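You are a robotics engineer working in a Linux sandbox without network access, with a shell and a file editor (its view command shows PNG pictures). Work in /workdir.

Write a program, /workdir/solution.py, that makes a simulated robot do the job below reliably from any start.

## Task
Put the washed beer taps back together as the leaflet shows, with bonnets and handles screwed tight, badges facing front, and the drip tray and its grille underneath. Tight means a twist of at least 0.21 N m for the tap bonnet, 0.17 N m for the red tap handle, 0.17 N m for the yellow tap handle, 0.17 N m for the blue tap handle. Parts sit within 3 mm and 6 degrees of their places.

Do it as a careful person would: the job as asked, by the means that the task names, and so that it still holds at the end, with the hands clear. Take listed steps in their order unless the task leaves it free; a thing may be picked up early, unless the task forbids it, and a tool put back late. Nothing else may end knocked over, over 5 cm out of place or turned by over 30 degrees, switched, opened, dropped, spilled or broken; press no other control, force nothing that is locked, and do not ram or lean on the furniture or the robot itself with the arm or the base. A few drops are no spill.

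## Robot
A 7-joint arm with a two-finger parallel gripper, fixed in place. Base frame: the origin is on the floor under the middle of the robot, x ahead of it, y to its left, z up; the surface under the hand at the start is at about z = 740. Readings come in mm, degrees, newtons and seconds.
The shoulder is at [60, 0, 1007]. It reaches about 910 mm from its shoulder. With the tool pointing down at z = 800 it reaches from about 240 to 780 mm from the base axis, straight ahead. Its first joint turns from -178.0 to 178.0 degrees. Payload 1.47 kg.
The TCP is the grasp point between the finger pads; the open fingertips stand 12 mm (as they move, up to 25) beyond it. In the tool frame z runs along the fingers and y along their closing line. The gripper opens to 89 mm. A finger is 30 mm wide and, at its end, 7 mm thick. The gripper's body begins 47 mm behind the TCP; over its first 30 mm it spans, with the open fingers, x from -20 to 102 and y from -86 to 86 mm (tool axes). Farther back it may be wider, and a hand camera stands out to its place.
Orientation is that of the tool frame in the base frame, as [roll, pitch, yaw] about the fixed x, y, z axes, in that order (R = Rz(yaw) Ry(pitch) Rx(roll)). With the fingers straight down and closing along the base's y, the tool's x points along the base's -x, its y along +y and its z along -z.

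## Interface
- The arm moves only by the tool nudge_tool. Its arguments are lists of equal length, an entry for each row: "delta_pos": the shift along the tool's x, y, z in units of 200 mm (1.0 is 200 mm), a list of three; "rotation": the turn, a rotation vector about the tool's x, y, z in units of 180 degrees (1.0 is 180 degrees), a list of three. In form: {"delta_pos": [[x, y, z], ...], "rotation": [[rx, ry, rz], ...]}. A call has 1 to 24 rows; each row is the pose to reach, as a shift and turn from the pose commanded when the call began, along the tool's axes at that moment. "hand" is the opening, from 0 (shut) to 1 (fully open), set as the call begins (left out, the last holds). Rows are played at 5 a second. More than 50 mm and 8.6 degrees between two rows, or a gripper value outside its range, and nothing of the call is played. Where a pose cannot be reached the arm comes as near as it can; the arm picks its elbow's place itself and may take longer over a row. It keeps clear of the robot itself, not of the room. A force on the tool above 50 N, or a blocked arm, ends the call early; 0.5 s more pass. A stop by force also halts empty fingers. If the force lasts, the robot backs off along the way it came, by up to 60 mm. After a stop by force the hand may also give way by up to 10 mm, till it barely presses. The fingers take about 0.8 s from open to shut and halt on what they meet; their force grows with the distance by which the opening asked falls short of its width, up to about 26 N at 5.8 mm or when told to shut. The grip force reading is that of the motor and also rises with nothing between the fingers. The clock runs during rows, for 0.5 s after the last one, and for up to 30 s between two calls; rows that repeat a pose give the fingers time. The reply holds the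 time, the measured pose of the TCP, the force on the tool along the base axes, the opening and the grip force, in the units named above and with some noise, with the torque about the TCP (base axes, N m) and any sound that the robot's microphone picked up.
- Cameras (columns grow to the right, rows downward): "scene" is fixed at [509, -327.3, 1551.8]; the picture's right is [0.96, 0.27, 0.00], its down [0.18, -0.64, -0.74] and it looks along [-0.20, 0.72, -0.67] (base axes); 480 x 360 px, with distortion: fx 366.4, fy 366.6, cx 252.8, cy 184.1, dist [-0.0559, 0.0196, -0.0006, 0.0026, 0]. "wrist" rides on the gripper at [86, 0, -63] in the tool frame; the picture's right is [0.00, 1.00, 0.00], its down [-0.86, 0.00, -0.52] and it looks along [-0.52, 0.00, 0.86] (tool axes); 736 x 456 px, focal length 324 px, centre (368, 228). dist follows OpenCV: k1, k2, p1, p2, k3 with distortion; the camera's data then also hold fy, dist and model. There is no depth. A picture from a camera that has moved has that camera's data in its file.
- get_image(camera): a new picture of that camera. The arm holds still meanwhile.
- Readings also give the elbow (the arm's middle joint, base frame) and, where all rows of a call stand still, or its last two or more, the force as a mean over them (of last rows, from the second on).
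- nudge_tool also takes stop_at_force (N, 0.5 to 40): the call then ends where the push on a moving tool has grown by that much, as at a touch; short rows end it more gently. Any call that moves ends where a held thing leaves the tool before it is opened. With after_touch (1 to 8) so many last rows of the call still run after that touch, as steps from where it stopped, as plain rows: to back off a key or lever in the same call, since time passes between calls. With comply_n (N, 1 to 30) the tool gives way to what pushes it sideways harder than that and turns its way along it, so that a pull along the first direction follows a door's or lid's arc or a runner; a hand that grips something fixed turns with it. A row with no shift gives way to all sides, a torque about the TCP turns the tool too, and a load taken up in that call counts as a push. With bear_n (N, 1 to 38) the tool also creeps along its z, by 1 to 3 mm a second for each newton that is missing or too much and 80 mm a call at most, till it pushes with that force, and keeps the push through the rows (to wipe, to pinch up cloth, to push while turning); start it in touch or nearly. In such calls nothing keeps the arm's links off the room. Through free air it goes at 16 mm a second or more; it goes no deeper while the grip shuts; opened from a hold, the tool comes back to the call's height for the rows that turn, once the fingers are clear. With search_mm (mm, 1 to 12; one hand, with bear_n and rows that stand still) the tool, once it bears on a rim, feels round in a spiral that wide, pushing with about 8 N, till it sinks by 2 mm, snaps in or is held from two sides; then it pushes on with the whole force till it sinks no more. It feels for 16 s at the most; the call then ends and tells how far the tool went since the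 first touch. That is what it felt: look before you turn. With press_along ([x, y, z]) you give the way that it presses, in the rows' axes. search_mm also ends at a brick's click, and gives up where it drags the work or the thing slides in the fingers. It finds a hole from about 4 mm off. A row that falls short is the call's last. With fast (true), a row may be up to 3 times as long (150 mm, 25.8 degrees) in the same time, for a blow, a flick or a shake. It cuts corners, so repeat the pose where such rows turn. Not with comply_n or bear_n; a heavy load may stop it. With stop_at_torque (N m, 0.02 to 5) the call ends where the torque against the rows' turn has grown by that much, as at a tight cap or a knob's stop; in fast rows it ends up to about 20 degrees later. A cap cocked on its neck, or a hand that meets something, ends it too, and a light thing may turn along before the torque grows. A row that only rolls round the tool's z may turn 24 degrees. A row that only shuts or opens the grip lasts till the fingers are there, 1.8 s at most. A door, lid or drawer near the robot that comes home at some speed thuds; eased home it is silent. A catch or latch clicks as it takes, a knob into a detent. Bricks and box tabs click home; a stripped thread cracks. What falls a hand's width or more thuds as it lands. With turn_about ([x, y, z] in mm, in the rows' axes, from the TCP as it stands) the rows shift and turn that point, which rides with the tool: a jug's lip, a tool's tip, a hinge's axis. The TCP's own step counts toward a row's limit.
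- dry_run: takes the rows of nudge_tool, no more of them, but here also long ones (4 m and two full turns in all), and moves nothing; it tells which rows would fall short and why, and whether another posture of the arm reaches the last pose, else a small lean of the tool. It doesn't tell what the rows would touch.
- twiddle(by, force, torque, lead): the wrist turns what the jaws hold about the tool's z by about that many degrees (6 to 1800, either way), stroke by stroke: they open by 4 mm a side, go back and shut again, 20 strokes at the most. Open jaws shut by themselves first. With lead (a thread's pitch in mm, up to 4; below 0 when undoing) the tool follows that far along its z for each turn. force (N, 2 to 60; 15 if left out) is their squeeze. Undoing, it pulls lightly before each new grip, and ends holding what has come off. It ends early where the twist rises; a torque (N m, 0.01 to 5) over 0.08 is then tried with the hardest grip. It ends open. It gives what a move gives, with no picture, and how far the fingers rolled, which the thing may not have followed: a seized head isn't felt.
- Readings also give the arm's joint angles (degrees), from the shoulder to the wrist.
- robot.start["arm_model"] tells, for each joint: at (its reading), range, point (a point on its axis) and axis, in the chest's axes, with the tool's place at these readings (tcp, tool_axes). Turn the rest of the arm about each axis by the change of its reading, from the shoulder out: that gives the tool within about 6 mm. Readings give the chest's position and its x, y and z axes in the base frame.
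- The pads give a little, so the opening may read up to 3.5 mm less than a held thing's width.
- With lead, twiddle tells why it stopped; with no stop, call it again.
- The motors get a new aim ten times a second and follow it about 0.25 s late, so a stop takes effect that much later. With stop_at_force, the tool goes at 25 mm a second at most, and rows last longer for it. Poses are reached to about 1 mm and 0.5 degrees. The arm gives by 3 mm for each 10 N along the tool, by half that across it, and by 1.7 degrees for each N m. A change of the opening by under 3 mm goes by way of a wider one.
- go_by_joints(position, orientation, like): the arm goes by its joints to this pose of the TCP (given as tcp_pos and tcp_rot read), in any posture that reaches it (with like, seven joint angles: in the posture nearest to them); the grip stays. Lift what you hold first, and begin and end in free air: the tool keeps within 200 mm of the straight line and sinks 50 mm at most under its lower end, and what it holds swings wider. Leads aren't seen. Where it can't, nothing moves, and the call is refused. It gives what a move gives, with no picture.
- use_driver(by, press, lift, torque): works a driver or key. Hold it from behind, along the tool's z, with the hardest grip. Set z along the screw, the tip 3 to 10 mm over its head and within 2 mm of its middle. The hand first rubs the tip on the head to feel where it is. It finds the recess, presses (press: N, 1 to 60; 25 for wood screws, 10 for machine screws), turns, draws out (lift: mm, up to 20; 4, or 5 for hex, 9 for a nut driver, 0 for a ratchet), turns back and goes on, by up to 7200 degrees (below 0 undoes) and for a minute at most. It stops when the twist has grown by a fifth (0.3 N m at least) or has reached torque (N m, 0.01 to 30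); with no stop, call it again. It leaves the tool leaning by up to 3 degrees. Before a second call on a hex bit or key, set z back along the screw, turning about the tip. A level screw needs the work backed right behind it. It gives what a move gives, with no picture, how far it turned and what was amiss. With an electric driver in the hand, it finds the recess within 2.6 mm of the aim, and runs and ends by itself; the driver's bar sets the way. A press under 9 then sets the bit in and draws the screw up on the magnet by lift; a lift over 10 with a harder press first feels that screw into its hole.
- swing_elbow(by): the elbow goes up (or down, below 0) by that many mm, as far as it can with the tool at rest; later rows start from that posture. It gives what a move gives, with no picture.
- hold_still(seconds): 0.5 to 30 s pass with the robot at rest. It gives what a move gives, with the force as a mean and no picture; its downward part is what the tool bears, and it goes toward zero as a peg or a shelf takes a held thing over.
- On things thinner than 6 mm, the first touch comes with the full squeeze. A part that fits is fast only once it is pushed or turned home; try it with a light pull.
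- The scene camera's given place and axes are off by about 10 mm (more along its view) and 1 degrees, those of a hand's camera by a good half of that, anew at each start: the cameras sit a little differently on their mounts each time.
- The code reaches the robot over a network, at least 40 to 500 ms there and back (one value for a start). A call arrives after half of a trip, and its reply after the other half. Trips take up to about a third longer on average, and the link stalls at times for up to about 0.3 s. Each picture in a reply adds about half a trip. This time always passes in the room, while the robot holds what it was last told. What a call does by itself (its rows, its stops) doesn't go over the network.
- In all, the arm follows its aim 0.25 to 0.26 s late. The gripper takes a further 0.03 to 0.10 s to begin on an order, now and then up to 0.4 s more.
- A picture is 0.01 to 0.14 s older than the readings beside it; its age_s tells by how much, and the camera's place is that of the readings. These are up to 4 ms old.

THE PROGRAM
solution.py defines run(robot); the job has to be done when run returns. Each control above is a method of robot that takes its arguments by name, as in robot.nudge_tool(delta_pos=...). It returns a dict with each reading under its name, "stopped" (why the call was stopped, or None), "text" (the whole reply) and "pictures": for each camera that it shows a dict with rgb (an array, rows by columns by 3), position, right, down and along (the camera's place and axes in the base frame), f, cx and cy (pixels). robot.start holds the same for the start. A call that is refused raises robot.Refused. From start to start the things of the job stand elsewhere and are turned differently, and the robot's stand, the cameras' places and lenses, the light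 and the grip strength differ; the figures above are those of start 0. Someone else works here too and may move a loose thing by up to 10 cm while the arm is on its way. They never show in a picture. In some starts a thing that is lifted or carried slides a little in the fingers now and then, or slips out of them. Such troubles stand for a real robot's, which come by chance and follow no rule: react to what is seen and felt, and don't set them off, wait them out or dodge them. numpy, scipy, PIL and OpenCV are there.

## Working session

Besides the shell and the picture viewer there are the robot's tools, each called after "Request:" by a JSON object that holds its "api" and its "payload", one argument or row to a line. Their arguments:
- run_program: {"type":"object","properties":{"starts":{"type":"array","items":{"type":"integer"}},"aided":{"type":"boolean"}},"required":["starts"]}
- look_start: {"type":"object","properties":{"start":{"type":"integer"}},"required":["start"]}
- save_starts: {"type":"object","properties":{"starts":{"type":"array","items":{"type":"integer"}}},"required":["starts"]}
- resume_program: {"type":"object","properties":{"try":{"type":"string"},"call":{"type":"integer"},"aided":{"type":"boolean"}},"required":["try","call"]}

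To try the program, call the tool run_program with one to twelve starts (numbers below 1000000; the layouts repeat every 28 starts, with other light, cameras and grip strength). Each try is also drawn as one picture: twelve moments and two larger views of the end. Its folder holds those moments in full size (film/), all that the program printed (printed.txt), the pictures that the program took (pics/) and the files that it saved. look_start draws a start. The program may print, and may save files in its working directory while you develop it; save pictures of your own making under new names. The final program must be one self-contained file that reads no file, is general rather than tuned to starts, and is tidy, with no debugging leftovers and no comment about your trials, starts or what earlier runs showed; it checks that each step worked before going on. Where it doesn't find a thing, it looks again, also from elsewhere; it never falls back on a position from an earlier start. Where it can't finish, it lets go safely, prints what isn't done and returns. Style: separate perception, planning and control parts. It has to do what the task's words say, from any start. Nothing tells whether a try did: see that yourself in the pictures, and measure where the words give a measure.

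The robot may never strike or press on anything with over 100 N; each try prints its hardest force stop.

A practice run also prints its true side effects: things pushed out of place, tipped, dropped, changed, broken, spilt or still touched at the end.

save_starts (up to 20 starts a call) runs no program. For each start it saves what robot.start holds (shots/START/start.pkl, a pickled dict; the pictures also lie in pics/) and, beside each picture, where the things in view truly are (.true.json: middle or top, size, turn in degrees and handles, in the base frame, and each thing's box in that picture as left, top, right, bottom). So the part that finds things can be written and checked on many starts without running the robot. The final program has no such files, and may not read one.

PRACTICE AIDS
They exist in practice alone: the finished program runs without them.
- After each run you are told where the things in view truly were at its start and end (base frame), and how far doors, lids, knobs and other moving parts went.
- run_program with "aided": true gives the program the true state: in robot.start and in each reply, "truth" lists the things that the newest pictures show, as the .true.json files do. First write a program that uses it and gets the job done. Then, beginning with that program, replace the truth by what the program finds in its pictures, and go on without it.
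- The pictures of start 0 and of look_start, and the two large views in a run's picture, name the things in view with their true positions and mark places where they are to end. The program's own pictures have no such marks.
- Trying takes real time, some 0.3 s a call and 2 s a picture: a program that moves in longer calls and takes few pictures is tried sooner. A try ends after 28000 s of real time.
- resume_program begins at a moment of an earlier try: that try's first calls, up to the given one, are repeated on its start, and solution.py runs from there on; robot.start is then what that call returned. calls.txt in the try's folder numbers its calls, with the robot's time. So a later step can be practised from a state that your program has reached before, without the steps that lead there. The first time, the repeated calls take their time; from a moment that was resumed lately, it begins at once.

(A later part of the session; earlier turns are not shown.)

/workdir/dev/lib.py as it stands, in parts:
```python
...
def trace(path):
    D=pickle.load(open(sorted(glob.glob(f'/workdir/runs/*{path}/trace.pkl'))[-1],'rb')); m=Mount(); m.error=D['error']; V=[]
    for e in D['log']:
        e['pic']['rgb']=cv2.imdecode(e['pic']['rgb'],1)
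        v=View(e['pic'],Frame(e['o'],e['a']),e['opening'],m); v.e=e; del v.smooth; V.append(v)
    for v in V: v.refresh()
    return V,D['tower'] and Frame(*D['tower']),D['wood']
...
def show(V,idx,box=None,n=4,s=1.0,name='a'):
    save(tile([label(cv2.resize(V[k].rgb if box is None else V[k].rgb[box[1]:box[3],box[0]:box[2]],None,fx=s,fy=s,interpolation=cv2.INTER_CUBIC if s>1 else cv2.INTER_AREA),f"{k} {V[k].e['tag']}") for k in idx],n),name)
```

```bash
cd /workdir && cat src/48_room.py src/50_scene.py src/60_reach.py src/65_grips.py
```

```text
# ======================================================================================
# Perception: what else stands on the bench
# ======================================================================================


def never_wood(views, wood, plan, heights):
    """For each height, the cells through which no view sees the bench's wood."""
    points = np.stack([plan.points(height) for height in heights]).reshape(-1, plan.local.shape[1], 3)
    blocked = np.ones(points.shape[:2], bool)
    for view in views:
        oddness = np.linalg.norm(against_wood(view.smooth, wood) / np.float32([0.6, 0.12, 0.18]), axis=-1)
        pixels = view.project(points)
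        blocked &= (view.sample(oddness, pixels) > 0.8) | (view.sample(view.clear, pixels) < 255)
    return blocked.reshape(len(heights), -1, points.shape[1])


def leaflet_shape(eye):
    """Its frame stands at the middle of the bottom edge, and it leans back along x."""
    top = turn_by([0, LEAFLET_LEAN, 0]) @ (LEAFLET_LENGTH * UP)
    left, right = np.array([[0, LEAFLET_HALF, LEAFLET_FOOT], [0, -LEAFLET_HALF, LEAFLET_FOOT]])
    return np.vstack([line(*ends, spacing=8.0) for ends in ((left, right), (left, left + top), (right, right + top))])


def find_leaflet(views, wood, tower):
    """The board with the leaflet, which stands behind the tower, and its outline's support."""
    plan = Plan(tower, (0, 260), (-480, 280), 3.0)
    blocked = never_wood(views, wood, plan, [0.0])[0]
    half = LEAFLET_HALF
    patches = [(0, 1.0, [(0, 15, -half, half)]), (0, -1.0, [(-15, 0, -half, half)]),
               (0, -0.2, [(0, 20, half + 5, half + 30), (0, 20, -half - 30, -half - 5)])]
    rough, _ = match_patches(plan, [blocked], np.ones_like(blocked), patches, range(-14, 15))
    return max((fit_shape(views, rough @ Frame.flat(0, y, 0), leaflet_shape, "xyc", (8, 5, 3)) for y in (-12, 0, 12)),
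               key=lambda fit: fit[1])


def leaflet_solid(leaflet):
    face = leaflet @ Frame(LEAFLET_FOOT * UP, turn_by([0, LEAFLET_LEAN, 0]))
    return Solid.block((0, 120), (-LEAFLET_HALF - 4, LEAFLET_HALF + 4), (-10, LEAFLET_LENGTH + 4)).within(face)


def find_clutter(views, wood, tower, leaflet, things):
    """Blocks that enclose all else that stands on the bench, such as racks and other kits."""
    plan, heights, tile = Plan(tower, (-400, 200), (-660, 420), 5.0), np.arange(0, 240, 10.0), 6
    blocked = never_wood(views, wood, plan, heights)
    tops = 10.0 * np.cumprod(blocked, axis=0).sum(axis=0)

    bare = cv2.morphologyEx(np.uint8(tops == 0), cv2.MORPH_OPEN, np.ones((5, 5), np.uint8))
    outline = max(cv2.findContours(bare, cv2.RETR_EXTERNAL, cv2.CHAIN_APPROX_SIMPLE)[0], key=cv2.contourArea)
    bench = cv2.fillConvexPoly(np.zeros_like(bare), cv2.convexHull(outline), 1)
    tower_and_shade = Solid.block((PLATE_X[0], 200), (-PLATE_Y, PLATE_Y), (0, 10)).within(tower)
    known = Space([tower_and_shade] + [solid for thing in things for solid in thing.solids])
    unknown = (known.distance(plan.points(2.0), 20.0) > 10.0) & (leaflet.frame.inner(plan.points(0.0))[..., 0] < -leaflet.half[0] - 12.0)
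    taken = np.uint8((tops > 0) & unknown & (cv2.erode(bench, np.ones((5, 5), np.uint8)) > 0))
    taken = cv2.morphologyEx(taken, cv2.MORPH_OPEN, np.ones((3, 3), np.uint8)) > 0
    for thing in things:
        if thing.kind in ("handle", "badge"):
            on_rack = np.linalg.norm((plan.points(0.0) - thing.middle)[..., :2], axis=-1) < 110
            tops[on_rack] = np.minimum(tops[on_rack], 20.0)

    blocks = []
    tiles = np.add.outer(np.arange(len(tops)) // tile * 1000, np.arange(tops.shape[1]) // tile)
    for cells in (taken & (tiles == index) for index in np.unique(tiles[taken])):
        x, y, _ = plan.local[cells].T
        blocks.append(Solid.block((x.min() - 3, x.max() + 3), (y.min() - 3, y.max() + 3), (0, tops[cells].max())))
    return [block.within(tower) for block in blocks]


# ======================================================================================
# Perception: the whole scene
# ======================================================================================

WORK_X, WORK_Y = (-345.0, 150.0), (-490.0, 350.0)
GOOD_SUPPORT = 0.5
STOCK = ([(kind, "", 3) for kind in RINGS + ("bonnet",)] + [("tray", "", 1), ("grille", "", 1)]
         + [(kind, colour, 1) for kind in ("handle", "badge") for colour in TAP_Y])


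class Scene:
    """What is known of the bench."""

    def __init__(self, tower, views):
        self.tower, self.floor = tower, tower.origin[2]
        colours = [wood_colour(view, Plan(tower, WORK_X, WORK_Y, 4.0), 0.3) for view in views]
        self.wood = np.median([colour for colour in colours if colour is not None], axis=0)
        self.leaflet = leaflet_solid(find_leaflet(views, self.wood, tower)[0])
        self.things, self.clutter = [], []

    def loose(self, kind, colour=""):
        return [thing for thing in self.things
                if thing.kind == kind and thing.colour in ("", colour) and not thing.fitted_at]

    def missing(self):
        return [f"{colour} {kind}".strip() for kind, colour, count in STOCK
                if sum((thing.kind, thing.colour) == (kind, colour) for thing in self.things) < count]

    def seat(self, kind, tap):
        """Where a part belongs."""
        if kind == "grille":
            tray = next(thing for thing in self.things if thing.kind == "tray")
            return tray.frame @ Frame.flat(0, 0, SEAT["grille"] - SEAT["tray"])
        x = {"tray": TRAY_X, "badge": 0.0}.get(kind, STUD_X)
        return self.tower @ Frame.flat(x, TAP_Y.get(tap, 0.0), SEAT[kind])

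    def solids(self, without=None, at_tap=None):
        """All obstacles but one thing, and but the stud that is being worked on with its parts."""
        things = [thing for thing in self.things
                  if thing is not without and (thing.fitted_at != at_tap or thing.kind == "badge")]
        return (tower_solids(self.tower, at_tap) + [self.leaflet] + self.clutter
                + [solid for thing in things for solid in thing.solids])

    def spot(self, kinds, views, plan):
        """Loose things of these kinds in some views, the clearest first."""
        found = []
        if set(kinds) & {*RINGS, "bonnet"}:
            found += find_sleeves(views, self.wood, plan)
        if "handle" in kinds:
            found += find_handles(views, self.wood, plan)
        if "badge" in kinds:
            found += find_badges(views, self.wood, plan)
        found += [find_pan(kind, views, plan) for kind in ("tray", "grille") if kind in kinds]
        return [thing for thing, support in sorted(found, key=lambda fit: -fit[1])
                if support > GOOD_SUPPORT and thing.kind in kinds]

    def take_stock(self, views):
        """Find all that is not fitted yet, and what else stands on the bench."""
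        self.things = [thing for thing in self.things if thing.fitted_at]
        kinds = {name.split()[-1] for name in self.missing()}
        for thing in self.spot(kinds, views, Plan(self.tower, WORK_X, WORK_Y, 1.5)):
            if thing.name in self.missing() and all(np.linalg.norm(thing.middle - other.middle) > 15 for other in self.things):
                self.things.append(thing)
        self.clutter = find_clutter(views, self.wood, self.tower, self.leaflet, self.things)

    def find_again(self, thing, views, span):
        """Bring a loose thing's place up to date; False if the views don't show it within span."""
        free = "xyc" if thing.kind in ("badge", "tray", "grille") else "xy"
        again, support = refined(thing, views, free, (9, 6, 3, 2))
        if support < GOOD_SUPPORT:
            around = Frame(thing.frame.origin * [1, 1, 0] + self.floor * UP, self.tower.axes)
            others = [other for other in self.things if other is not thing]
            found = [one for one in self.spot({thing.kind}, views, Plan(around, (-span, span), (-span, span), 1.5))
                     if one.name == thing.name and all(np.linalg.norm(one.middle - other.middle) > 10 for other in others)]
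            if not found:
                return False
            again = min(found, key=lambda one: np.linalg.norm(one.middle - thing.middle))
        thing.frame = again.frame
        return True


# ======================================================================================
# Planning: what the arm can reach without touching anything
# ======================================================================================

SHOULDER = np.array([60.0, 0.0, 1007.0])
UPPER_ARM, FOREARM, FOREARM_BEND = 297.7, 351.2, 12.75
WRIST_LENGTH, WRIST_OFFSET = 246.8, 76.0
LONGEST_STRETCH, WIDEST_TWIST = 638.0, 155.0
FULL_OPENING = 89.0
AMPLE, OUT_OF_REACH = 40.0, -99.0


@dataclass
class Posture:
    """The arm with its elbow up, for one tool pose; swivel, bend and twist are its last joints."""
    neck: np.ndarray
    wrist: np.ndarray
    forearm: np.ndarray
    stretch: float
    swivel: float
    bend: float
    twist: float

    @classmethod
    def of(cls, pose):
        axes, sign = pose.axes, -1 if pose.bent_up else 1
        along = axes[:, 2]
        neck = pose.point - WRIST_LENGTH * along
        outward = heading(bearing(neck - SHOULDER))
        for _ in range(6):
            wrist = neck - WRIST_OFFSET * outward
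            span = wrist - SHOULDER
            stretch, side = np.sqrt(span @ span), bearing(span)
            cosine = (FOREARM ** 2 + stretch ** 2 - UPPER_ARM ** 2) / (2 * FOREARM * stretch)
            slope = np.arcsin(span[2] / stretch) - np.arccos(min(cosine, 1.0)) - np.radians(FOREARM_BEND)
            forearm = np.cos(slope) * heading(side) + np.sin(slope) * UP
            outward = unit(outward + 2 * sign * unit(forearm - (forearm @ along) * along))
        below = np.sin(slope) * heading(side) - np.cos(slope) * UP
        swivel = bearing([sign * along @ below, sign * along @ heading(side + 90)])
        twist = bearing([outward @ axes[:, 0], -outward @ axes[:, 1]])
        level_twist = azimuth(pose.point) - pose.yaw - 180.0
        return cls(neck, wrist, forearm, stretch, swivel, sign * np.degrees(np.arccos(forearm @ along)),
                   level_twist + wrap(twist - level_twist))

    @property
    def possible(self):
        return (200 < self.stretch < LONGEST_STRETCH and abs(self.twist) < WIDEST_TWIST
                and abs(self.swivel) < 125 and (self.bend > 18 or self.bend < -6))

    @property
    def joints(self):
        return [azimuth(self.wrist), -10.0, 0.0, 100.0, self.swivel, self.bend, self.twist]

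    @property
    def balls(self):
        centres = [(self.neck + self.wrist) / 2] + [self.wrist - back * self.forearm for back in range(0, 250, 60)]
        return np.column_stack([centres, np.full(len(centres), 62.0)])


def azimuth(point):
    return bearing(point - SHOULDER)


def unwound(pose):
    """The same pose, with the whole turns of its yaw that suit the last joint's range."""
    middle = azimuth(pose.point) - 180.0
    return replace(pose, yaw=middle + wrap(pose.yaw - middle))


@lru_cache(maxsize=None)
def hand_balls(opening):
    """The fingers and the rest of the hand in the tool's frame, each with a margin."""
    tip, gap = fingertip_depth(opening), opening / 2
    fingers, rest = [], []
    for side in (-1, 1):
        fingers += [Solid.block((-15.5, 15.5), (side * gap, side * (gap + 7)), (tip - 16, tip)).balls(7),
                    Solid.block((-16, 16), (side * gap, side * (gap + 14)), (tip - 48, tip - 15)).balls(7)]
        rest.append(Solid.block((-15, 15), (side * (gap - 8), side * (gap + 42)), (-70, tip - 52)).balls(15))
    rest += [Solid.block((-20, 20), (-50, 50), (-90, -47)).balls(20), Solid.block((-37, 37), (-50, 50), (-160, -80)).balls(37),
             Solid.block((-56, -26), (-17, 17), (-116, -80)).balls(15), Solid.block((70, 102), (-13, 13), (-94, -62)).balls(13),
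             Solid.block((30, 80), (-13, 13), (-115, -80)).balls(13), Solid.rod((0, 0, -140), (0, 0, -300), 43).balls(43)]
    return np.vstack(fingers) + [0, 0, 0, 1.0], np.vstack(rest) + [0, 0, 0, 5.0]


class Room:
    """Tells how clear the hand, what it holds and the forearm are of the bench and of some solids."""

    def __init__(self, solids, floor, opening, load=()):
        self.space, self.floor = Space(solids), floor
        fingers, rest = hand_balls(round(opening))
        self.low = np.vstack([fingers] + [solid.balls(13) for solid in load])
        self.hand = np.vstack([self.low, rest])

    def clearance(self, *poses, strict=True):
        """The least clearance at these poses. The fingers and their load may touch the bench."""
        balls = []
        for pose in poses:
            posture = Posture.of(pose)
            if strict and not posture.possible:
                return OUT_OF_REACH
            balls.append(np.vstack([np.column_stack([pose.frame.outer(self.hand[:, :3]), self.hand[:, 3]]), posture.balls]))
        balls = np.array(balls)
        least = min(AMPLE, (balls[:, len(self.low):, 2] - balls[:, len(self.low):, 3]).min() - self.floor)
        for group in np.split(balls, [len(self.low), len(self.hand)], axis=1):
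            distances = self.space.distance(group[..., :3], AMPLE + group[..., 3].max())
            least = min(least, (distances - group[..., 3]).min())
        return float(least)

    def allows(self, start, end, least):
        """Whether the straight way between two poses keeps this clearance."""
        turn = abs(end.yaw - start.yaw) + 2 * np.hypot(end.pitch - start.pitch, end.roll - start.roll)
        count = int(np.linalg.norm(end.point - start.point) / 14 + turn / 8) + 1
        poses = [start.towards(end, (i + 1) / (count + 1)) for i in range(count)]
        stride = count // 4 + 1
        strict = Posture.of(start).possible
        return all(self.clearance(*poses[first::stride], strict=strict) >= least for first in range(stride))

    def perches(self, pose):
        """Poses above and behind a pose, from which it may be approached."""
        inward = -heading(azimuth(pose.point))
        heights = [pose.point[2]] + [z for z in self.floor + np.array([170, 270, 380, 460]) if z > pose.point[2] + 20]
        near = [pose.at_height(z).shifted(pull * inward) for z in heights for pull in (0, 70, 160)][1:]
        if abs(pose.pitch) > 15:
            away = -heading(bearing(pose.axes[:, 2]))
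            near += [pose.shifted(back * away + pull * inward + rise * UP)
                     for back in (35, 90, 170) for pull in (0, 0.35 * back, 0.8 * back) for rise in (0, 0.4 * back, back)]
        return near

    def route(self, start, goal):
        """Waypoints of a short way to the goal, as clear as can be had, or None."""
        hub = SHOULDER * [1, 1, 0] + (self.floor + 430) * UP
        hubs = [replace(start.towards(goal, share), point=hub + 380 * heading(azimuth(start.towards(goal, share).point)))
                for share in (0.0, 0.5, 1.0)]
        nodes = [start, goal] + self.perches(start) + self.perches(goal) + hubs
        gaps = np.array([self.clearance(node, strict=index > 1) for index, node in enumerate(nodes)])
        places = np.array([[*node.point, 1.5 * node.yaw, 2 * node.pitch] for node in nodes])
        for least in (30.0, 14.0, 5.0, 1.0):
            usable = (gaps >= least) | (np.arange(len(nodes)) < 2)
            costs = np.where(np.outer(usable, usable), np.linalg.norm(places[:, None] - places, axis=-1) + 40, 0)
            for end in (0, 1):
                costs[end] = costs[:, end] = costs[end] ** (1.0 if gaps[end] >= least else 1.3)
            checked = set()
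            while True:
                length, before = dijkstra(costs, indices=0, return_predecessors=True)
                if np.isinf(length[1]):
                    break
                path = [1]
                while path[0]:
                    path.insert(0, before[path[0]])
                for a, b in [leg for leg in zip(path, path[1:]) if leg not in checked]:
                    needed = min(least, gaps[a] - 1.5, gaps[b] - 1.5)
                    if not self.allows(nodes[a], nodes[b], needed):
                        costs[a, b] = costs[b, a] = 0
                        break
                    checked.add((a, b))
                else:
                    return [nodes[index] for index in path[1:]]
        return None


# ======================================================================================
# Planning: how to hold the things
# ======================================================================================

WIDTH = {"washer": 19.0, "seal": 19.0, "collar": 19.0, "bonnet": 30.0, "handle": 25.0, "badge": 58.0,
         "tray": TRAY_WALL, "grille": 2 * FIN_HALF[1]}
PLAY = {"washer": 12.0, "seal": 12.0, "collar": 12.0, "bonnet": 12.0, "handle": 14.0, "badge": 9.0,
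        "tray": 20.0, "grille": 18.0}
HOVER = {"washer": 22.0, "seal": 22.0, "collar": 22.0, "bonnet": 32.0, "handle": 34.0, "badge": 55.0,
         "tray": 35.0, "grille": 30.0}
PITCHES = {"ring": (0, -10, -20, -30, -40, -48, -54, -58, -62), "bonnet": (0, -8, -16, -24, -34, -45),
           "handle": (0, -8, -16, -24, -32, -40), "badge": (-30, -20, -40, -10, -50), "tray": (0,),
           "grille": (-55, -50, -60)}
SCREWED = ("bonnet", "handle")
PAD_HALF, TIP_LIFT, TRAY_STAGE = 15.0, 1.5, 28.0
YAW_STEP, LONGEST_STROKE, SHORTEST_STROKE = 10, 180, 50
ENOUGH = 7.0


@dataclass
class Grip:
    """Where the tool shuts on a thing, how wide it comes, and what speaks against that."""
    pose: Pose
    opening: float
    cost: float = 0.0


@dataclass
class Placing:
    """A tool pose with the part on its seat, and how far it can be screwed from there."""
    pose: Pose
    score: float
    stroke: float = 0.0


def pinch(point, yaw, pitch, width, along=0.0):
    """The pose with a point between the fingertips' edges, so far along them from their middles."""
    axes = Pose(point, yaw, pitch).axes
    return unwound(Pose(point - fingertip_depth(width) * axes[:, 2] - along * axes[:, 0], yaw, pitch))


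def faces_robot(frame):
    """Whether a frame's -x side is the one that is nearer to the robot."""
    return abs(wrap(frame.yaw - azimuth(frame.origin))) < 90


def grips(thing, pitch, cramped=False):
    """Ways to hold a thing with this pitch. For a cramped ring, less comfortable ones."""
    kind, frame, width = thing.kind, thing.frame, WIDTH[thing.kind]
    opening, slope = width + PLAY[kind], np.radians(max(abs(pitch), 0.1))
    if kind in RINGS:
        from_corner = np.clip(1.6 / np.tan(slope) - 0.9, 0.0, PAD_HALF)
        ways = [(TIP_LIFT, from_corner - PAD_HALF, opening, 0.0)]
        if cramped:
            ways = [(TIP_LIFT, from_corner - PAD_HALF, width + 6, 1.5),
                    (PLATE_TOP + TIP_LIFT, from_corner - PAD_HALF, opening - 3, 14.0 - HEIGHT[kind])]
            ways += [(TIP_LIFT, along, opening - 3, 1.0) for along in (-10.0, 10.0) if pitch == 0]
        return [Grip(pinch(frame.outer((lift + from_corner * np.sin(slope)) * UP), yaw, pitch, width, along), wide, cost)
                for lift, along, wide, cost in ways for yaw in range(0, 360, YAW_STEP // (1 + cramped))]
    if kind in SCREWED:
        point = frame.outer({"bonnet": max(12.0, 5.0 + PAD_HALF * np.sin(slope)), "handle": 62.0}[kind] * UP)
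        return [Grip(pinch(point, yaw, pitch, width), opening - 6 * cramped, 1.5 * cramped) for yaw in range(0, 360, YAW_STEP)]
    if kind == "badge":
        pose = pinch(frame.outer(BADGE_CENTRE * UP), frame.yaw - 180, pitch, width)
        return [Grip(pose.shifted(7.0 * pose.axes[:, 2]), opening)]
    if not faces_robot(frame):
        frame = frame @ Frame.flat(0, 0, 0, 180)
    if kind == "tray":
        wall = frame.outer((TRAY_WALL / 2 - TRAY_HALF[0], 0, 8.0))
        return [Grip(pinch(wall, frame.yaw + turn, pitch, width), opening) for turn in (-90, 90)]
    corners = [frame.outer((-6, y, GRILLE_TOP + TIP_LIFT)) for y in (-FIN_Y, FIN_Y)]
    return [Grip(replace(pinch(corner, frame.yaw - 180, pitch, width, -PAD_HALF), bent_up=True), opening) for corner in corners]


def seating(seat, held, bent_up=False):
    """The tool pose that puts a held thing on a seat."""
    return unwound(Pose.of(seat @ held.inverse(), 0.0, bent_up))


def entry_height(kind):
    """How far over its seat a part is brought before it is lowered."""
    return {"badge": 24.0, "tray": 20.0, "grille": 18.0}.get(kind, STUD_TOP + 8.0 - SEAT[kind])


def plan_placing(scene, thing, tap, pose):
    """The best way to seat a thing that the tool holds from this pose, or None."""
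    kind, held, seat = thing.kind, pose.frame.inverse() @ thing.frame, scene.seat(thing.kind, tap)
    room = Room(scene.solids(thing, None if kind == "badge" else tap), scene.floor, WIDTH[kind] + PLAY[kind] / 2)

    def clearance(seated):
        return min(ENOUGH, room.clearance(*(seated.raised(share * entry_height(kind)) for share in (0, 0.5, 1))))

    if kind in ("badge", "tray", "grille"):
        flip = 180.0 * (kind != "badge" and not faces_robot(thing.frame))
        seated = seating(seat @ Frame.flat(-TRAY_STAGE * (kind == "tray"), 0, 0, flip), held, pose.bent_up)
        return Placing(seated, clearance(seated)) if clearance(seated) > -1.5 else None

    middle = seating(seat, held)
    middle = middle.turned_about(seat.origin, azimuth(seat.origin) - 180 - middle.yaw)
    poses = [middle.turned_about(seat.origin, turn) for turn in range(170, -171, -YAW_STEP)]
    gaps = np.array([clearance(seated) for seated in poses])
    options = []
    for first, seated in enumerate(poses):
        if kind in RINGS and gaps[first] > 0.5:
            options.append(Placing(seated, gaps[first] - 0.004 * abs(seated.yaw - pose.yaw)))
        for stroke in range(SHORTEST_STROKE, LONGEST_STROKE + 1, YAW_STEP) if kind in SCREWED else ():
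            swept = gaps[first:first + stroke // YAW_STEP + 1]
            if len(swept) > stroke // YAW_STEP and swept.min() > 1.0:
                off_middle = abs(seated.yaw - stroke / 2 - middle.yaw)
                options.append(Placing(seated, swept.min() / 2 + 0.025 * stroke - 0.002 * off_middle, stroke))
    return max(options, key=lambda option: option.score, default=None)


def lean_cost(kind, pitch):
    return 0.0 if kind in ("badge", "grille") else (0.12 if kind in SCREWED else 0.06) * abs(pitch)


def plan_transfer(scene, thing, tap):
    """The best grip for taking a loose thing to its seat, or None."""
    kind, solids = thing.kind, scene.solids(thing)
    room = lru_cache(lambda opening: Room(solids, scene.floor, opening))
    best = None

    def rated(grip):
        gap = room(grip.opening).clearance(*(grip.pose.raised(share * HOVER[kind]) for share in (0, 0.5, 1.2)))
        if gap < 0.3:
            return replace(grip, cost=np.inf)
        posture = Posture.of(grip.pose)
        strain = 0.004 * abs(posture.twist + 60) + 0.1 * max(posture.stretch - 620, 0)
        return replace(grip, cost=grip.cost + max(ENOUGH - gap, 0) + strain + lean_cost(kind, grip.pose.pitch))

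    for cramped in (False, True):
        for pitch in PITCHES["ring" if kind in RINGS else kind]:
            if best and best.cost < lean_cost(kind, pitch) + 1.0 + 4.0 * cramped:
                break
            options = sorted(map(rated, grips(thing, pitch, cramped)), key=lambda grip: grip.cost)
            for grip in options[:2 if kind in ("tray", "grille") else 1]:
                placing = np.isfinite(grip.cost) and plan_placing(scene, thing, tap, grip.pose)
                if placing:
                    grip.cost += max(ENOUGH - placing.score, 0) / 2
                    best = grip if best is None or grip.cost < best.cost else best
    return best


def plan_strokes(scene, thing, tap):
    """The best way to take hold of a part that is on its thread and turn it, or None."""
    options = []
    for pitch in PITCHES[thing.kind][:4]:
        placing = plan_placing(scene, thing, tap, grips(thing, pitch)[0].pose)
        options += [replace(placing, score=placing.score - 1.5 * lean_cost(thing.kind, pitch))] if placing else []
    return max(options, key=lambda option: option.score, default=None)
```

```bash
cd /workdir && cat src/70_arm.py src/75_hand.py src/80_fitting.py src/90_run.py; cat dev/trace.py
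```

```text
# ======================================================================================
# Control: the arm
# ======================================================================================

ROW_SHIFT, ROW_TURN, ROW_ROLL, MOST_ROWS = 48.0, 8.2, 22.0, 24


class Trouble(Exception):
    """A step did not go as it should."""


class Slipped(Trouble):
    """What the hand held is no longer in it."""


class Arm:
    """Moves the tool through poses in the base frame and takes pictures."""

    def __init__(self, robot):
        self.robot = robot
        self.mount = Mount()
        self.reading = robot.start
        self.aim = Pose.of(self.tool, 0.0)

    @property
    def tool(self):
        axes = Rotation.from_euler("xyz", self.reading["tcp_rot"], degrees=True).as_matrix()
        return Frame(np.array(self.reading["tcp_pos"], float), axes)

    @property
    def pose(self):
        return Pose.of(self.tool, self.aim.yaw, self.aim.bent_up)

    @property
    def opening(self):
        return float(self.reading["opening"])

    @property
    def force(self):
        return np.array(self.reading["force"], float)

    def take_reply(self, reply):
        """Adopt the reply to a call after which the arm is wherever it has ended up."""
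        self.reading = reply
        self.aim = self.pose

    def play(self, poses, opening=None, **options):
        """Run one call through these poses; True if it got to their end."""
        start = self.aim.frame
        rows = [start.inverse() @ pose.frame for pose in poses]
        if opening is not None:
            options["hand"] = float(np.clip(opening / FULL_OPENING, 0.0, 1.0))
        reply = self.robot.nudge_tool(delta_pos=[(row.origin / 200).tolist() for row in rows],
                                      rotation=[(turn_vector(row.axes) / 180).tolist() for row in rows],
                                      **options)
        self.reading, self.aim = reply, poses[-1]
        done = not reply["stopped"] and "out of reach" not in reply["text"]
        if not done or "bear_n" in options or "comply_n" in options:
            self.aim = self.pose
        if "left the tool" in (reply["stopped"] or ""):
            raise Slipped("it slipped out of the fingers")
        return done

    def rows_to(self, start, end, step):
        """Poses on the straight way between two poses, with a soft start and end."""
        shift = np.linalg.norm(end.point - start.point)
        lean = np.hypot(end.pitch - start.pitch, end.roll - start.roll)
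        turn = abs(end.yaw - start.yaw)
        upright = max(abs(start.pitch), abs(start.roll), lean, shift) < 0.01
        length = max(shift / step, turn / ROW_ROLL if upright else (turn + lean) / ROW_TURN)
        ease = [0.3, 0.65] if length > 1.5 and step > 15 else []
        steps = np.array(ease + [1.0] * max(1, int(np.ceil(length - 2 * sum(ease)))) + ease[::-1])
        return [start.towards(end, share) for share in np.cumsum(steps) / steps.sum()]

    def go(self, *waypoints, step=ROW_SHIFT, rest=1, opening=None, **options):
        """Go straight from waypoint to waypoint; True if nothing stopped the tool."""
        rows = []
        for waypoint in waypoints:
            rows += self.rows_to(rows[-1] if rows else self.aim, waypoint, step)
        rows += [waypoints[-1]] * rest
        while rows:
            count = sum(1 for _ in takewhile(lambda row: abs(row.yaw - self.aim.yaw) < 170, rows[:MOST_ROWS]))
            if not self.play(rows[:count], opening, **options):
                return False
            rows, opening = rows[count:], None
        return True

    def move(self, *waypoints, **options):
        """Like go, for ways that ought to be free."""
        if not self.go(*waypoints, **options):
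            miss = np.linalg.norm(self.pose.point - waypoints[-1].point)
            if self.reading["stopped"] or miss > 4.0:
                raise Trouble(f"a move ended {miss:.0f} mm short: {self.reading['stopped'] or 'out of reach'}")

    def settle(self, target, tolerance=0.25):
        """Take out what is left between the measured pose and the target."""
        for _ in range(3):
            miss = self.tool.inverse() @ target.frame
            if np.linalg.norm(miss.origin) < tolerance and np.linalg.norm(turn_vector(miss.axes)) < 0.3:
                break
            self.aim = self.pose
            self.move(target, step=10.0)

    def set_opening(self, opening):
        self.play([self.aim] * 3, opening)
        return self.opening

    def raise_elbow(self):
        """Bring the elbow back over the line from the shoulder to the wrist, if it has strayed."""
        side = heading(azimuth(Posture.of(self.aim).wrist) + 90)
        if abs((np.array(self.reading["elbow"]) - SHOULDER) @ side) > 45:
            self.reading = self.robot.swing_elbow(by=150)

    def jump(self, pose):
        """Go by the joints to a pose in free air."""
        angles = Rotation.from_matrix(pose.axes).as_euler("xyz", degrees=True)
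        self.aim = pose
        self.take_reply(self.robot.go_by_joints(position=pose.point.tolist(), orientation=angles.tolist(),
                                                like=[float(angle) for angle in Posture.of(pose).joints]))
        self.move(pose)

    def look(self):
        picture = self.robot.get_image(camera="wrist")["pictures"]["wrist"]
        return View(picture, self.tool, self.opening, self.mount)


# ======================================================================================
# Control: looking round, fetching and carrying
# ======================================================================================

# Tool poses in the tower's frame (point, yaw, pitch) from which the whole work place is seen.
SURVEY = [((-215, 30, 330), -30, 22), ((-270, 220, 330), -25, 10), ((-290, 290, 290), -5, 0),
          ((-230, -190, 330), -50, 0), ((-230, -260, 330), -130, -10), ((-60, -290, 310), -180, -28),
          ((-15, 0, 320), -180, -30), ((-150, 230, 320), -180, -20), ((-250, 130, 330), -270, 0),
          ((-110, -190, 330), -265, 22)]


def within_reach(pose):
    """The pose, turned and drawn in as far as the arm needs."""
    for _ in range(40):
        posture = Posture.of(pose)
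        if abs(posture.twist) > WIDEST_TWIST - 8:
            pose = replace(pose, yaw=pose.yaw + 4 * np.sign(posture.twist))
        elif posture.stretch > LONGEST_STRETCH - 14:
            pose = pose.shifted(-10 * heading(azimuth(pose.point)))
    return pose


def survey_poses(tower):
    return [within_reach(Pose(tower.outer(point), tower.yaw + yaw, pitch)) for point, yaw, pitch in SURVEY]


def first_survey(arm):
    """Find the tower from high up, look at the bench from all round it, and build the scene."""
    views, sightings = [], []
    for side in (20, 60, -25, 0, 40, -50):
        pose = Pose(SHOULDER * [1, 1, 0] + 340 * heading(side) + (NOMINAL_BENCH_Z + 430) * UP, side - 40.0)
        (arm.move if views else arm.jump)(pose)
        views.append(arm.look())
        sightings.append(find_tower(views[-1]))
        if sightings[-1][1] > 0.75:
            break
    rough, score = max(sightings, key=lambda sighting: sighting[1])
    if score < 0.55:
        raise Trouble("the tower is nowhere to be seen")
    sweep = len(views)
    for pose in survey_poses(rough):
        arm.move(pose, rest=2)
        views.append(arm.look())
    calibrate(arm.mount, views)
    tower, support = refine_tower(views[sweep:], rough)
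    if support < GOOD_SUPPORT:
        raise Trouble("the tower's place could not be measured")
    scene = Scene(tower, views[sweep:])
    scene.take_stock(views[sweep:])
    return scene


class Hand:
    """Goes about the scene without touching it, and takes things up."""

    def __init__(self, arm, scene):
        self.arm, self.scene = arm, scene
        self.thing, self.held = None, None

    def room(self, opening):
        load = [solid.within(self.held) for solid in self.thing.body] if self.thing else []
        return Room(self.scene.solids(self.thing), self.scene.floor, opening, load)

    def travel(self, goal, opening=None):
        arm = self.arm
        if goal.bent_up != arm.aim.bent_up:
            tower = self.scene.tower
            spot = tower.outer((-90, np.copysign(290, tower.inner(goal.point)[1] - 150), 280))
            switch = within_reach(unwound(Pose(spot, azimuth(spot) - 180, -15.0)))
            postures = [switch, replace(switch, pitch=-80.0, bent_up=True)]
            self.travel(postures[arm.aim.bent_up], opening)
            arm.jump(postures[goal.bent_up])
        way = self.room(max(arm.opening, opening or 0.0)).route(arm.aim, goal)
        if way is None:
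            raise Trouble("there is no clear way")
        if len(way) > 1:
            arm.move(*way[:-1], opening=opening, rest=0)
            arm.raise_elbow()
        arm.move(goal, opening=opening if len(way) == 1 else None)
        if self.thing and arm.opening < WIDTH[self.thing.kind] - 4:
            raise Slipped("it slipped out of the fingers")

    def look_from(self, poses):
        """Pictures from these poses, each raised as far as is needed to be well clear."""
        views, room = [], self.room(FULL_OPENING)
        for pose in poses:
            raised = (within_reach(pose.raised(rise)) for rise in range(0, 200, 20))
            clear = next((higher for higher in raised if room.clearance(higher) > 15), None)
            if clear:
                self.travel(clear, FULL_OPENING)
                views.append(self.arm.look())
        return views

    def look_around(self, point):
        """Pictures of a spot on the bench from three sides."""
        back = azimuth(point) - 180
        above = point * [1, 1, 0] + (self.scene.floor + 190) * UP
        return self.look_from([Pose(above - 20 * heading(back + turn), back + turn, -12.0) for turn in (70, 0, -70)])

    def fetch(self, kind, tap):
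        """Take up the part of this kind that is easiest to get."""
        arm, scene = self.arm, self.scene
        options = [(plan_transfer(scene, thing, tap), thing) for thing in scene.loose(kind, tap)]
        options = [(grip, thing) for grip, thing in options if grip]
        if not options:
            raise Trouble("none is in sight and within reach")
        grip, thing = min(options, key=lambda option: option[0].cost)
        for _ in range(6):
            self.travel(grip.pose.raised(HOVER[kind]), grip.opening)
            arm.settle(grip.pose.raised(HOVER[kind]), tolerance=0.6)
            before = thing.frame
            if not (scene.find_again(thing, [arm.look()], 40) or scene.find_again(thing, self.look_around(thing.middle), 140)):
                raise Trouble(f"the {thing.name} is no longer where it was")
            shift = np.linalg.norm(thing.frame.origin - before.origin)
            if shift < 3.0 and abs(wrap(thing.frame.yaw - before.yaw)) < 5:
                self.grasp(thing, Pose.of(thing.frame @ before.inverse() @ grip.pose.frame, grip.pose.yaw, grip.pose.bent_up))
                return
            grip = plan_transfer(scene, thing, tap)
            if not grip:
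                break
        raise Trouble(f"the {thing.name} cannot be got at")

    def grasp(self, thing, pose):
        arm, kind = self.arm, thing.kind
        if arm.go(pose.raised(HOVER[kind] - 3), pose.raised(2.0), step=8.0, stop_at_force=5):
            arm.settle(pose.raised(2.0), tolerance=0.4)
            arm.go(pose, step=2.0, stop_at_force=4)
        if arm.pose.point[2] - pose.point[2] > 2.5:
            raise Trouble(f"the fingers met something on their way down to the {thing.name}")
        if abs(arm.set_opening(0.0) - WIDTH[kind] + 0.5) > 2.2:
            raise Trouble(f"the fingers shut to {arm.opening:.1f} mm on the {thing.name}")
        self.thing, self.held = thing, pose.frame.inverse() @ thing.frame
        self.held.origin[[0, 2]] = arm.tool.inner(thing.frame.origin)[[0, 2]]
        if not arm.go(arm.aim.raised(1.2 * HOVER[kind]), step=10.0, stop_at_force=12):
            raise Trouble(f"the {thing.name} does not come free")

    def check_hold(self):
        """Measure how the held thing sits in the fingers."""
        arm, thing = self.arm, self.thing
        thing.frame = arm.tool @ self.held

    def release(self, play):
        thing, self.thing = self.thing, None
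        thing.frame = self.arm.tool @ self.held
        self.arm.set_opening(WIDTH[thing.kind] + play)


# ======================================================================================
# Control: fitting the parts
# ======================================================================================

THREAD_PITCH, THREAD_LENGTH = 1.5, 4.5
TIGHT = {"bonnet": 0.21, "handle": 0.17}


class Fitter:
    """Puts the part that the hand holds in its place, and checks that it is there."""

    def __init__(self, hand):
        self.hand, self.arm, self.scene = hand, hand.arm, hand.scene

    def fit(self, tap):
        hand, thing = self.hand, self.hand.thing
        thing.frame = self.arm.tool @ hand.held
        placing = plan_placing(self.scene, thing, tap, self.arm.pose)
        if placing is None:
            raise Trouble(f"there is no room to put the {thing.name} in")
        entry = placing.pose.raised(entry_height(thing.kind))
        hand.travel(entry)
        self.arm.settle(entry)
        self.arm.look()
        step = {"badge": self.plug, "bonnet": self.screw, "handle": self.screw, "tray": self.slide_in,
                "grille": self.lay_in}.get(thing.kind, self.slip_on)
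        step(thing, tap, placing)
        thing.fitted_at = tap

    def lower(self, seated, force, below=3.0):
        """Lower the held part till it rests; returns how high over its seat that is."""
        arm = self.arm
        if arm.aim.point[2] > seated.point[2] + 8:
            arm.go(seated.raised(6.0), step=5.0, stop_at_force=force, rest=0)
        if not arm.reading["stopped"]:
            arm.go(seated.raised(-below), step=1.5, stop_at_force=force)
        return arm.pose.point[2] - seated.point[2]

    def withdraw(self, thing, play):
        self.hand.release(play)
        self.arm.move(self.arm.aim.raised(entry_height(thing.kind) + 8), step=20.0)

    def slip_on(self, thing, tap, placing):
        height = self.lower(placing.pose, 4)
        note(self.arm, f"{thing.name} rests at {height:.1f}")
        self.withdraw(thing, 7)
        thing.frame = self.scene.seat(thing.kind, tap)
        self.arm.look()

    def plug(self, thing, tap, placing):
        height = self.lower(placing.pose, 8)
        note(self.arm, f"{thing.name} rests at {height:.1f}")
        self.hand.release(4.5)
        self.arm.move(self.arm.aim.raised(55), step=15.0)
        thing.frame = self.scene.seat(thing.kind, tap)
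        self.arm.look()

    def stroke(self, axis, angle, step, **options):
        """Turn what the fingers grip clockwise about an upright axis; returns the angle made."""
        start = self.arm.aim
        count = int(np.ceil(angle / step))
        turns = np.linspace(0, angle, count + 1)[1:]
        self.arm.play([start.turned_about(axis, -turn).raised(-THREAD_PITCH * turn / 360) for turn in turns], **options)
        return start.yaw - self.arm.aim.yaw

    def screw(self, thing, tap, placing):
        arm, kind = self.arm, thing.kind
        height = self.lower(placing.pose.raised(THREAD_LENGTH), 4) + THREAD_LENGTH
        note(arm, f"{thing.name} meets at {height:.1f}")
        seat = self.scene.seat(kind, tap)
        arm.aim = placing.pose.raised(height)
        turned = self.stroke(seat.origin, placing.stroke, 8.0, stop_at_torque=0.12)
        note(arm, f"first {turned:.0f}")
        self.hand.release(7)
        thing.frame, thing.fitted_at = seat, tap
        strokes = plan_strokes(self.scene, thing, tap)
        if abs(strokes.pose.pitch - arm.aim.pitch) > 1:
            arm.move(arm.aim.raised(entry_height(kind)), step=20.0)
            self.hand.travel(strokes.pose.raised(entry_height(kind) + THREAD_LENGTH))
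            arm.move(strokes.pose.raised(THREAD_LENGTH), step=20.0)
        upright = abs(strokes.pose.pitch) < 0.5

        def regrip():
            arm.set_opening(WIDTH[kind] + 7)
            start = strokes.pose.raised(max(THREAD_LENGTH - THREAD_PITCH * turned / 360, 0.0))
            back = start.yaw - arm.aim.yaw
            shares = np.linspace(1, 0, int(abs(back) / 20) + 2)[1:]
            arm.play([start.turned_about(seat.origin, -back * share) for share in shares] + [start], fast=not upright)
            arm.settle(start, tolerance=0.4)
            arm.set_opening(0.0)

        while turned < 1700:
            regrip()
            turned += self.stroke(seat.origin, strokes.stroke, 15.0 if upright else 8.0, stop_at_torque=0.12)
            note(arm, f"turned {turned:.0f}")
            if arm.reading["stopped"]:
                break
        arm.look()
        regrip()
        made = self.stroke(seat.origin, min(strokes.stroke, 88), 22.0, stop_at_torque=TIGHT[kind] + 0.03, fast=not upright)
        note(arm, f"measuring {made:.0f}")
        arm.look()
        regrip()
        made = self.stroke(seat.origin, min(strokes.stroke, 66), 22.0, fast=not upright)
        note(arm, f"last {made:.0f}")
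        arm.set_opening(WIDTH[kind] + 7)
        arm.move(arm.aim.raised(entry_height(kind) + 15), step=20.0)
        arm.look()

    def slide_in(self, thing, tap, placing):
        arm, tower = self.arm, self.scene.tower
        height = self.lower(placing.pose, 5)
        note(arm, f"{thing.name} rests at {height:.1f}")
        self.withdraw(thing, 13)
        behind = TRAY_X - TRAY_HALF[0] - TRAY_STAGE - 20
        pusher = unwound(Pose(tower.outer((behind, 0, 12 + fingertip_depth(0))), tower.yaw - 90, 0.0, 15.0))
        self.hand.travel(pusher.raised(35), 0.0)
        arm.move(pusher, step=15.0)
        arm.go(pusher.shifted(50 * tower.axes[:, 0]), step=4.0, stop_at_force=8)
        note(arm, f"pushed {tower.inner(arm.pose.point)}")
        arm.move(pusher, pusher.raised(35), step=15.0)
        thing.frame = self.scene.seat("tray", tap)
        thing.frame = refined(thing, [arm.look()], "xyc")[0].frame
        note(arm, f"tray {tower.inner(thing.frame.origin)}")

    def lay_in(self, thing, tap, placing):
        height = self.lower(placing.pose, 4)
        note(self.arm, f"{thing.name} rests at {height:.1f}")
        self.hand.release(9)
        self.arm.move(self.arm.aim.raised(20), self.arm.aim.raised(30).shifted(-80 * self.scene.tower.axes[:, 0]), step=15.0)
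        self.arm.look()


# ======================================================================================
# The job
# ======================================================================================

LOWER_PARTS = ("washer", "seal", "bonnet", "collar")
STEPS = ([("badge", tap) for tap in ("blue", "red", "yellow")]
         + [(kind, "blue") for kind in LOWER_PARTS + ("handle",)]
         + [(kind, tap) for tap in ("yellow", "red") for kind in LOWER_PARTS]
         + [("handle", "yellow"), ("handle", "red"), ("tray", "holder"), ("grille", "holder")])


def run(robot):
    arm = Arm(robot)
    scene = first_survey(arm)
    hand = Hand(arm, scene)
    for kind, tap in STEPS:
        hand.fetch(kind, tap)
        Fitter(hand).fit(tap)


# ---- dev tracing ----
import pickle,time,traceback
LOG=[]; TAG=['']; SC=[None]
np.set_printoptions(precision=1,suppress=True,linewidth=200)
NM={'washer':'ball washer','seal':'seal ring','collar':'brass collar','bonnet':'tap bonnet','tray':'drip tray','grille':'drip grille'}
def _look(self):
    r=self.robot.get_image(camera='wrist'); p=r['pictures']['wrist']
    q=dict(p); q['rgb']=cv2.imencode('.png',p['rgb'])[1]
    LOG.append(dict(pic=q,o=self.tool.origin,a=self.tool.axes,opening=self.opening,q=self.reading['joint angles'],truth=r.get('truth'),tag=TAG[0],t=self.reading['time_s']))
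    self.truth=r.get('truth')
    return View(p,self.tool,self.opening,self.mount)
Arm.look=_look
def note(arm,text):
    r=arm.reading
    print(f"   [{len(LOG)}] {r['time_s']:.0f}s",text,'F',r['force'],'Tz',r['ft_torque'][2],'w',r['opening'],r['grasp_force'],(r['stopped'] or '')[:50])
_fetch=Hand.fetch
def fetch(self,kind,tap):
    TAG[0]=f'{kind} {tap}'; SC[0]=self.scene; print(kind,tap,f"cpu {time.process_time():.0f}"); _fetch(self,kind,tap)
    a=self.arm; note(a,f"holds {self.scene.tower.inner(self.thing.frame.origin)} yaw {a.aim.yaw-self.scene.tower.yaw:.0f} pitch {a.aim.pitch:.0f} q {np.round(a.reading['joint angles']).astype(int)}")
Hand.fetch=fetch
_first=first_survey
def first_survey(arm):
    s=_first(arm); SC[0]=s; print('tower',s.tower.origin,round(s.tower.yaw,2),'mount',arm.mount.error,'missing',s.missing()); return s
_run=run
def run(robot):
    global ARM
    _init=Arm.__init__
    def init(self,robot):
        global ARM; _init(self,robot); ARM=self
    Arm.__init__=init
    try: _run(robot)
    except Exception: traceback.print_exc(limit=-4,file=__import__('sys').stdout); note(ARM,'crash'); ARM.look()
    finally:
        s=SC[0]
        pickle.dump(dict(log=LOG,error=ARM.mount.error,tower=s and (s.tower.origin,s.tower.axes),wood=s and s.wood),open('trace.pkl','wb'))
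```

View /workdir/runs/021_start4/film.png

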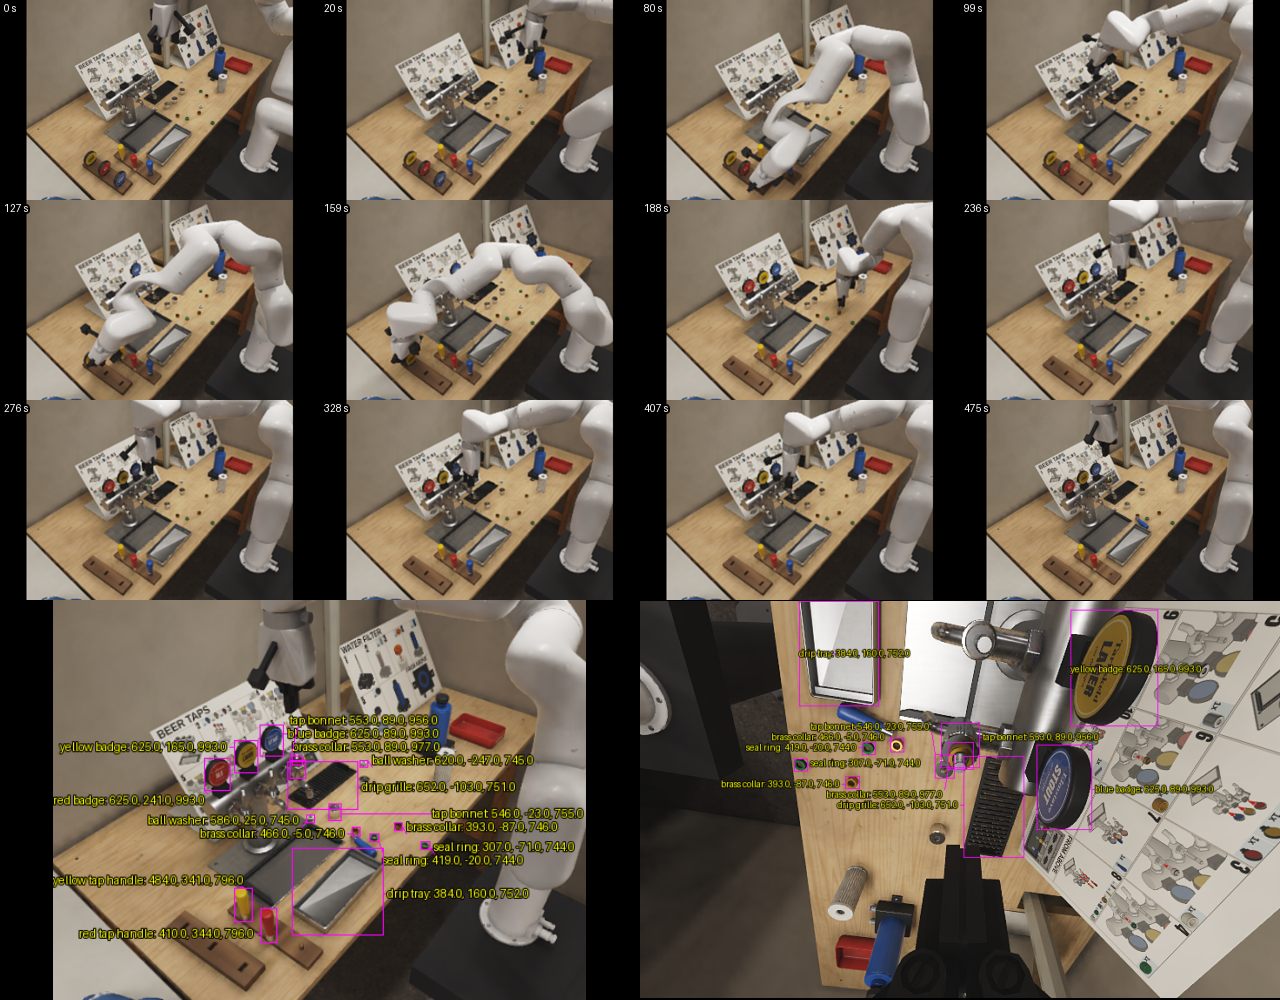

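```bash
cd /workdir && cat dev/lib.py | sed -n 1,200p; sed -n 1,12p runs/021_start4/calls.txt; wc -l runs/021_start4/calls.txt; ls -la --time-style=full-iso runs/021_start4 | head; grep -n "sound\|click\|thud" -i runs/021_start4/calls.txt | head
```

```text
import glob,pickle,json,sys,time
import numpy as np,cv2
np.set_printoptions(precision=2,suppress=True,linewidth=220)
for _f in sorted(glob.glob('/workdir/src/*.py')): exec(compile(open(_f).read(),_f,'exec'),globals())
def tool_of(r): return Frame(np.array(r['tcp_pos'],float),Rotation.from_euler('xyz',r['tcp_rot'],degrees=True).as_matrix())
def shot(i):
    s=pickle.load(open(f'/workdir/shots/{i}/start.pkl','rb'))
    return View(s['pictures']['wrist'],tool_of(s),s['opening'],Mount())
def truth(i): return json.load(open(f'/workdir/shots/{i}/pics/000_scene.true.json'))['things']
def tile(ims,n):
    ims=[np.dstack([i]*3) if i.ndim==2 else i for i in ims]
    h=max(i.shape[0] for i in ims); w=max(i.shape[1] for i in ims)
    ims=[np.pad(i,((0,h-i.shape[0]),(0,w-i.shape[1]),(0,0))) for i in ims]
    while len(ims)%n: ims.append(ims[0]*0)
    return np.vstack([np.hstack(ims[k:k+n]) for k in range(0,len(ims),n)])
def save(im,n='a'): cv2.imwrite(f'/workdir/v/{n}.png',np.ascontiguousarray(im[...,::-1]))
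def u8(x): return (np.clip(x,0,1)*255).astype(np.uint8)
def label(im,t):
    im=np.ascontiguousarray(im); cv2.putText(im,str(t),(2,12),0,0.45,(0,255,255),1); return im
def loadrun(path,cal=None):
    L=pickle.load(open(sorted(glob.glob(f'/workdir/runs/{path}*log.pkl' if path.endswith("/") else f'/workdir/runs/{path}*/log.pkl'))[-1] if not path.endswith('.pkl') else path,'rb')); m=Mount()
    V=[View(e['pic'],Frame(e['o'],e['a']),e['opening'],m) for e in L]
    for v,e in zip(V,L): v.e=e
    if cal: calibrate(m,V[:cal])
    for v in V: v.refresh()
    return V
def overlay(v,frame,shape,s=1,im=None,col=(0,255,0)):
    if im is None: im=cv2.resize(v.rgb,None,fx=s,fy=s,interpolation=cv2.INTER_CUBIC)
    o=shape(frame.inner(v.eye))
    for p in (v.project(frame.outer(o[:,:3]))+0.5)*s-0.5:
        if abs(p).max()<1e4: cv2.circle(im,(int(round(p[0])),int(round(p[1]))),0,col,-1)
    return im
SURV=[0,1,3,4,6,8,9,12,17,21,23,24,26]
def cached(i):
    err,T=pickle.load(open(f'/workdir/dev/cache/{i}.pkl','rb'))
    V=loadrun(f'00[89]_start{i}/')
    V[0].mount.error=err
    for v in V: v.refresh()
    return V[-7:],Frame(*T)
def showlog(path,idx=None,crop=None,n=3,s=1.0,name='a'):
    V=loadrun(path)
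    ims=[]
    for k,v in enumerate(V):
        if idx is not None and k not in idx: continue
        im=v.rgb if crop is None else v.rgb[crop[1]:crop[3],crop[0]:crop[2]]
        im=cv2.resize(im,None,fx=s,fy=s,interpolation=cv2.INTER_CUBIC if s>1 else cv2.INTER_AREA)
        ims.append(label(im,f"{k} {v.e.get('tag')}"))
    save(tile(ims,n),name); return V
def survey(i): return loadrun(f'0[12][890]_start{112+i}/')
def alltruth(V):
    out=[]
    for v in V:
        for t in v.e['truth'] or []:
            if not any(o['name']==t['name'] and np.linalg.norm(np.subtract(o['centre'],t['centre']))<3 for o in out): out.append(t)
    return out
LAY=[i for i in range(28) if i not in (17,19)]
def cached2(i):
    err,T=pickle.load(open(f'/workdir/dev/cache/s{i}.pkl','rb'))
    V=survey(i); V[0].mount.error=err
    for v in V: v.refresh()
    return V[-9:],Frame(*T),alltruth(V)
def overlay(v,frame,shape,s=1,im=None,col=(0,255,0)):
    if im is None: im=cv2.resize(v.rgb,None,fx=s,fy=s,interpolation=cv2.INTER_CUBIC)
    o=shape(frame.inner(v.eye))
    for p in (v.project(frame.outer(o[:,:3]))+0.5)*s-0.5:
        if abs(p).max()<1e4: cv2.circle(im,(int(round(p[0])),int(round(p[1]))),int(s>2),col,-1)
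    return im
def crop(im,c,h):
    im=np.pad(im,((h,h),(h,h),(0,0))); c=np.clip(np.array(c).astype(int),0,[im.shape[1]-2*h,im.shape[0]-2*h])
    return im[c[1]:c[1]+2*h,c[0]:c[0]+2*h]
def trace(path):
    D=pickle.load(open(sorted(glob.glob(f'/workdir/runs/*{path}/trace.pkl'))[-1],'rb')); m=Mount(); m.error=D['error']; V=[]
    for e in D['log']:
        e['pic']['rgb']=cv2.imdecode(e['pic']['rgb'],1)
        v=View(e['pic'],Frame(e['o'],e['a']),e['opening'],m); v.e=e; del v.smooth; V.append(v)
    for v in V: v.refresh()
    return V,D['tower'] and Frame(*D['tower']),D['wood']
def _smooth(self,name):
    if name=='smooth': return cv2.GaussianBlur(self.rgb.astype(np.float32),(0,0),0.6)
View.__getattr__=_smooth
def show(V,idx,box=None,n=4,s=1.0,name='a'):
    save(tile([label(cv2.resize(V[k].rgb if box is None else V[k].rgb[box[1]:box[3],box[0]:box[2]],None,fx=s,fy=s,interpolation=cv2.INTER_CUBIC if s>1 else cv2.INTER_AREA),f"{k} {V[k].e['tag']}") for k in idx],n),name)
1 2.2 s go_by_joints
2 3.2 s nudge_tool
3 3.3 s get_image
4 6.8 s nudge_tool
5 6.9 s get_image
6 9.4 s nudge_tool
7 9.6 s get_image
8 11.9 s nudge_tool
9 12.0 s get_image
10 15.8 s nudge_tool
11 15.9 s get_image
12 19.8 s nudge_tool
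277 runs/021_start4/calls.txt
total 17900
drwxr-xr-x  4 agent agent     4096 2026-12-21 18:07:57.320159537 +0000 .
drwxr-xr-x 58 agent agent     4096 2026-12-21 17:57:18.660137526 +0000 ..
-rw-r--r--  1 agent agent     6180 1970-01-01 00:00:00.000000000 +0000 calls.txt
drwxr-xr-x  2 agent agent     4096 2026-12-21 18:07:57.284159536 +0000 film
-rw-r--r--  1 agent agent  1575574 1970-01-01 00:00:00.000000000 +0000 film.png
drwxr-xr-x  2 agent agent     4096 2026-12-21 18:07:29.870839827 +0000 pics
-rw-r--r--  1 agent agent     3479 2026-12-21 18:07:28.492158544 +0000 printed.txt
-rw-r--r--  1 agent agent    82639 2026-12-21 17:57:18.671812008 +0000 solution.py
-rw-r--r--  1 agent agent 16636022 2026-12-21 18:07:29.952158594 +0000 trace.pkl
```

```bash
cd /workdir && cat > dev/q1.py <<'E'
exec(open('dev/lib.py').read())
V,tower,wood=trace('start4')
print(len(V))
show(V,[12,13,21,22,24,25,27,28,29,30,32,33],(208,130,528,400),4,1.0)
import json
print(json.dumps(V[27].truth)[:1500])
E
python dev/q1.py
```

```text
36Traceback (most recent call last):
  File "/workdir/dev/q1.py", line 6, in <module>
    print(json.dumps(V[27].truth)[:1500])
                     ^^^^^^^^^^^
  File "<string>", line 80, in _smooth
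AttributeError: truth
```

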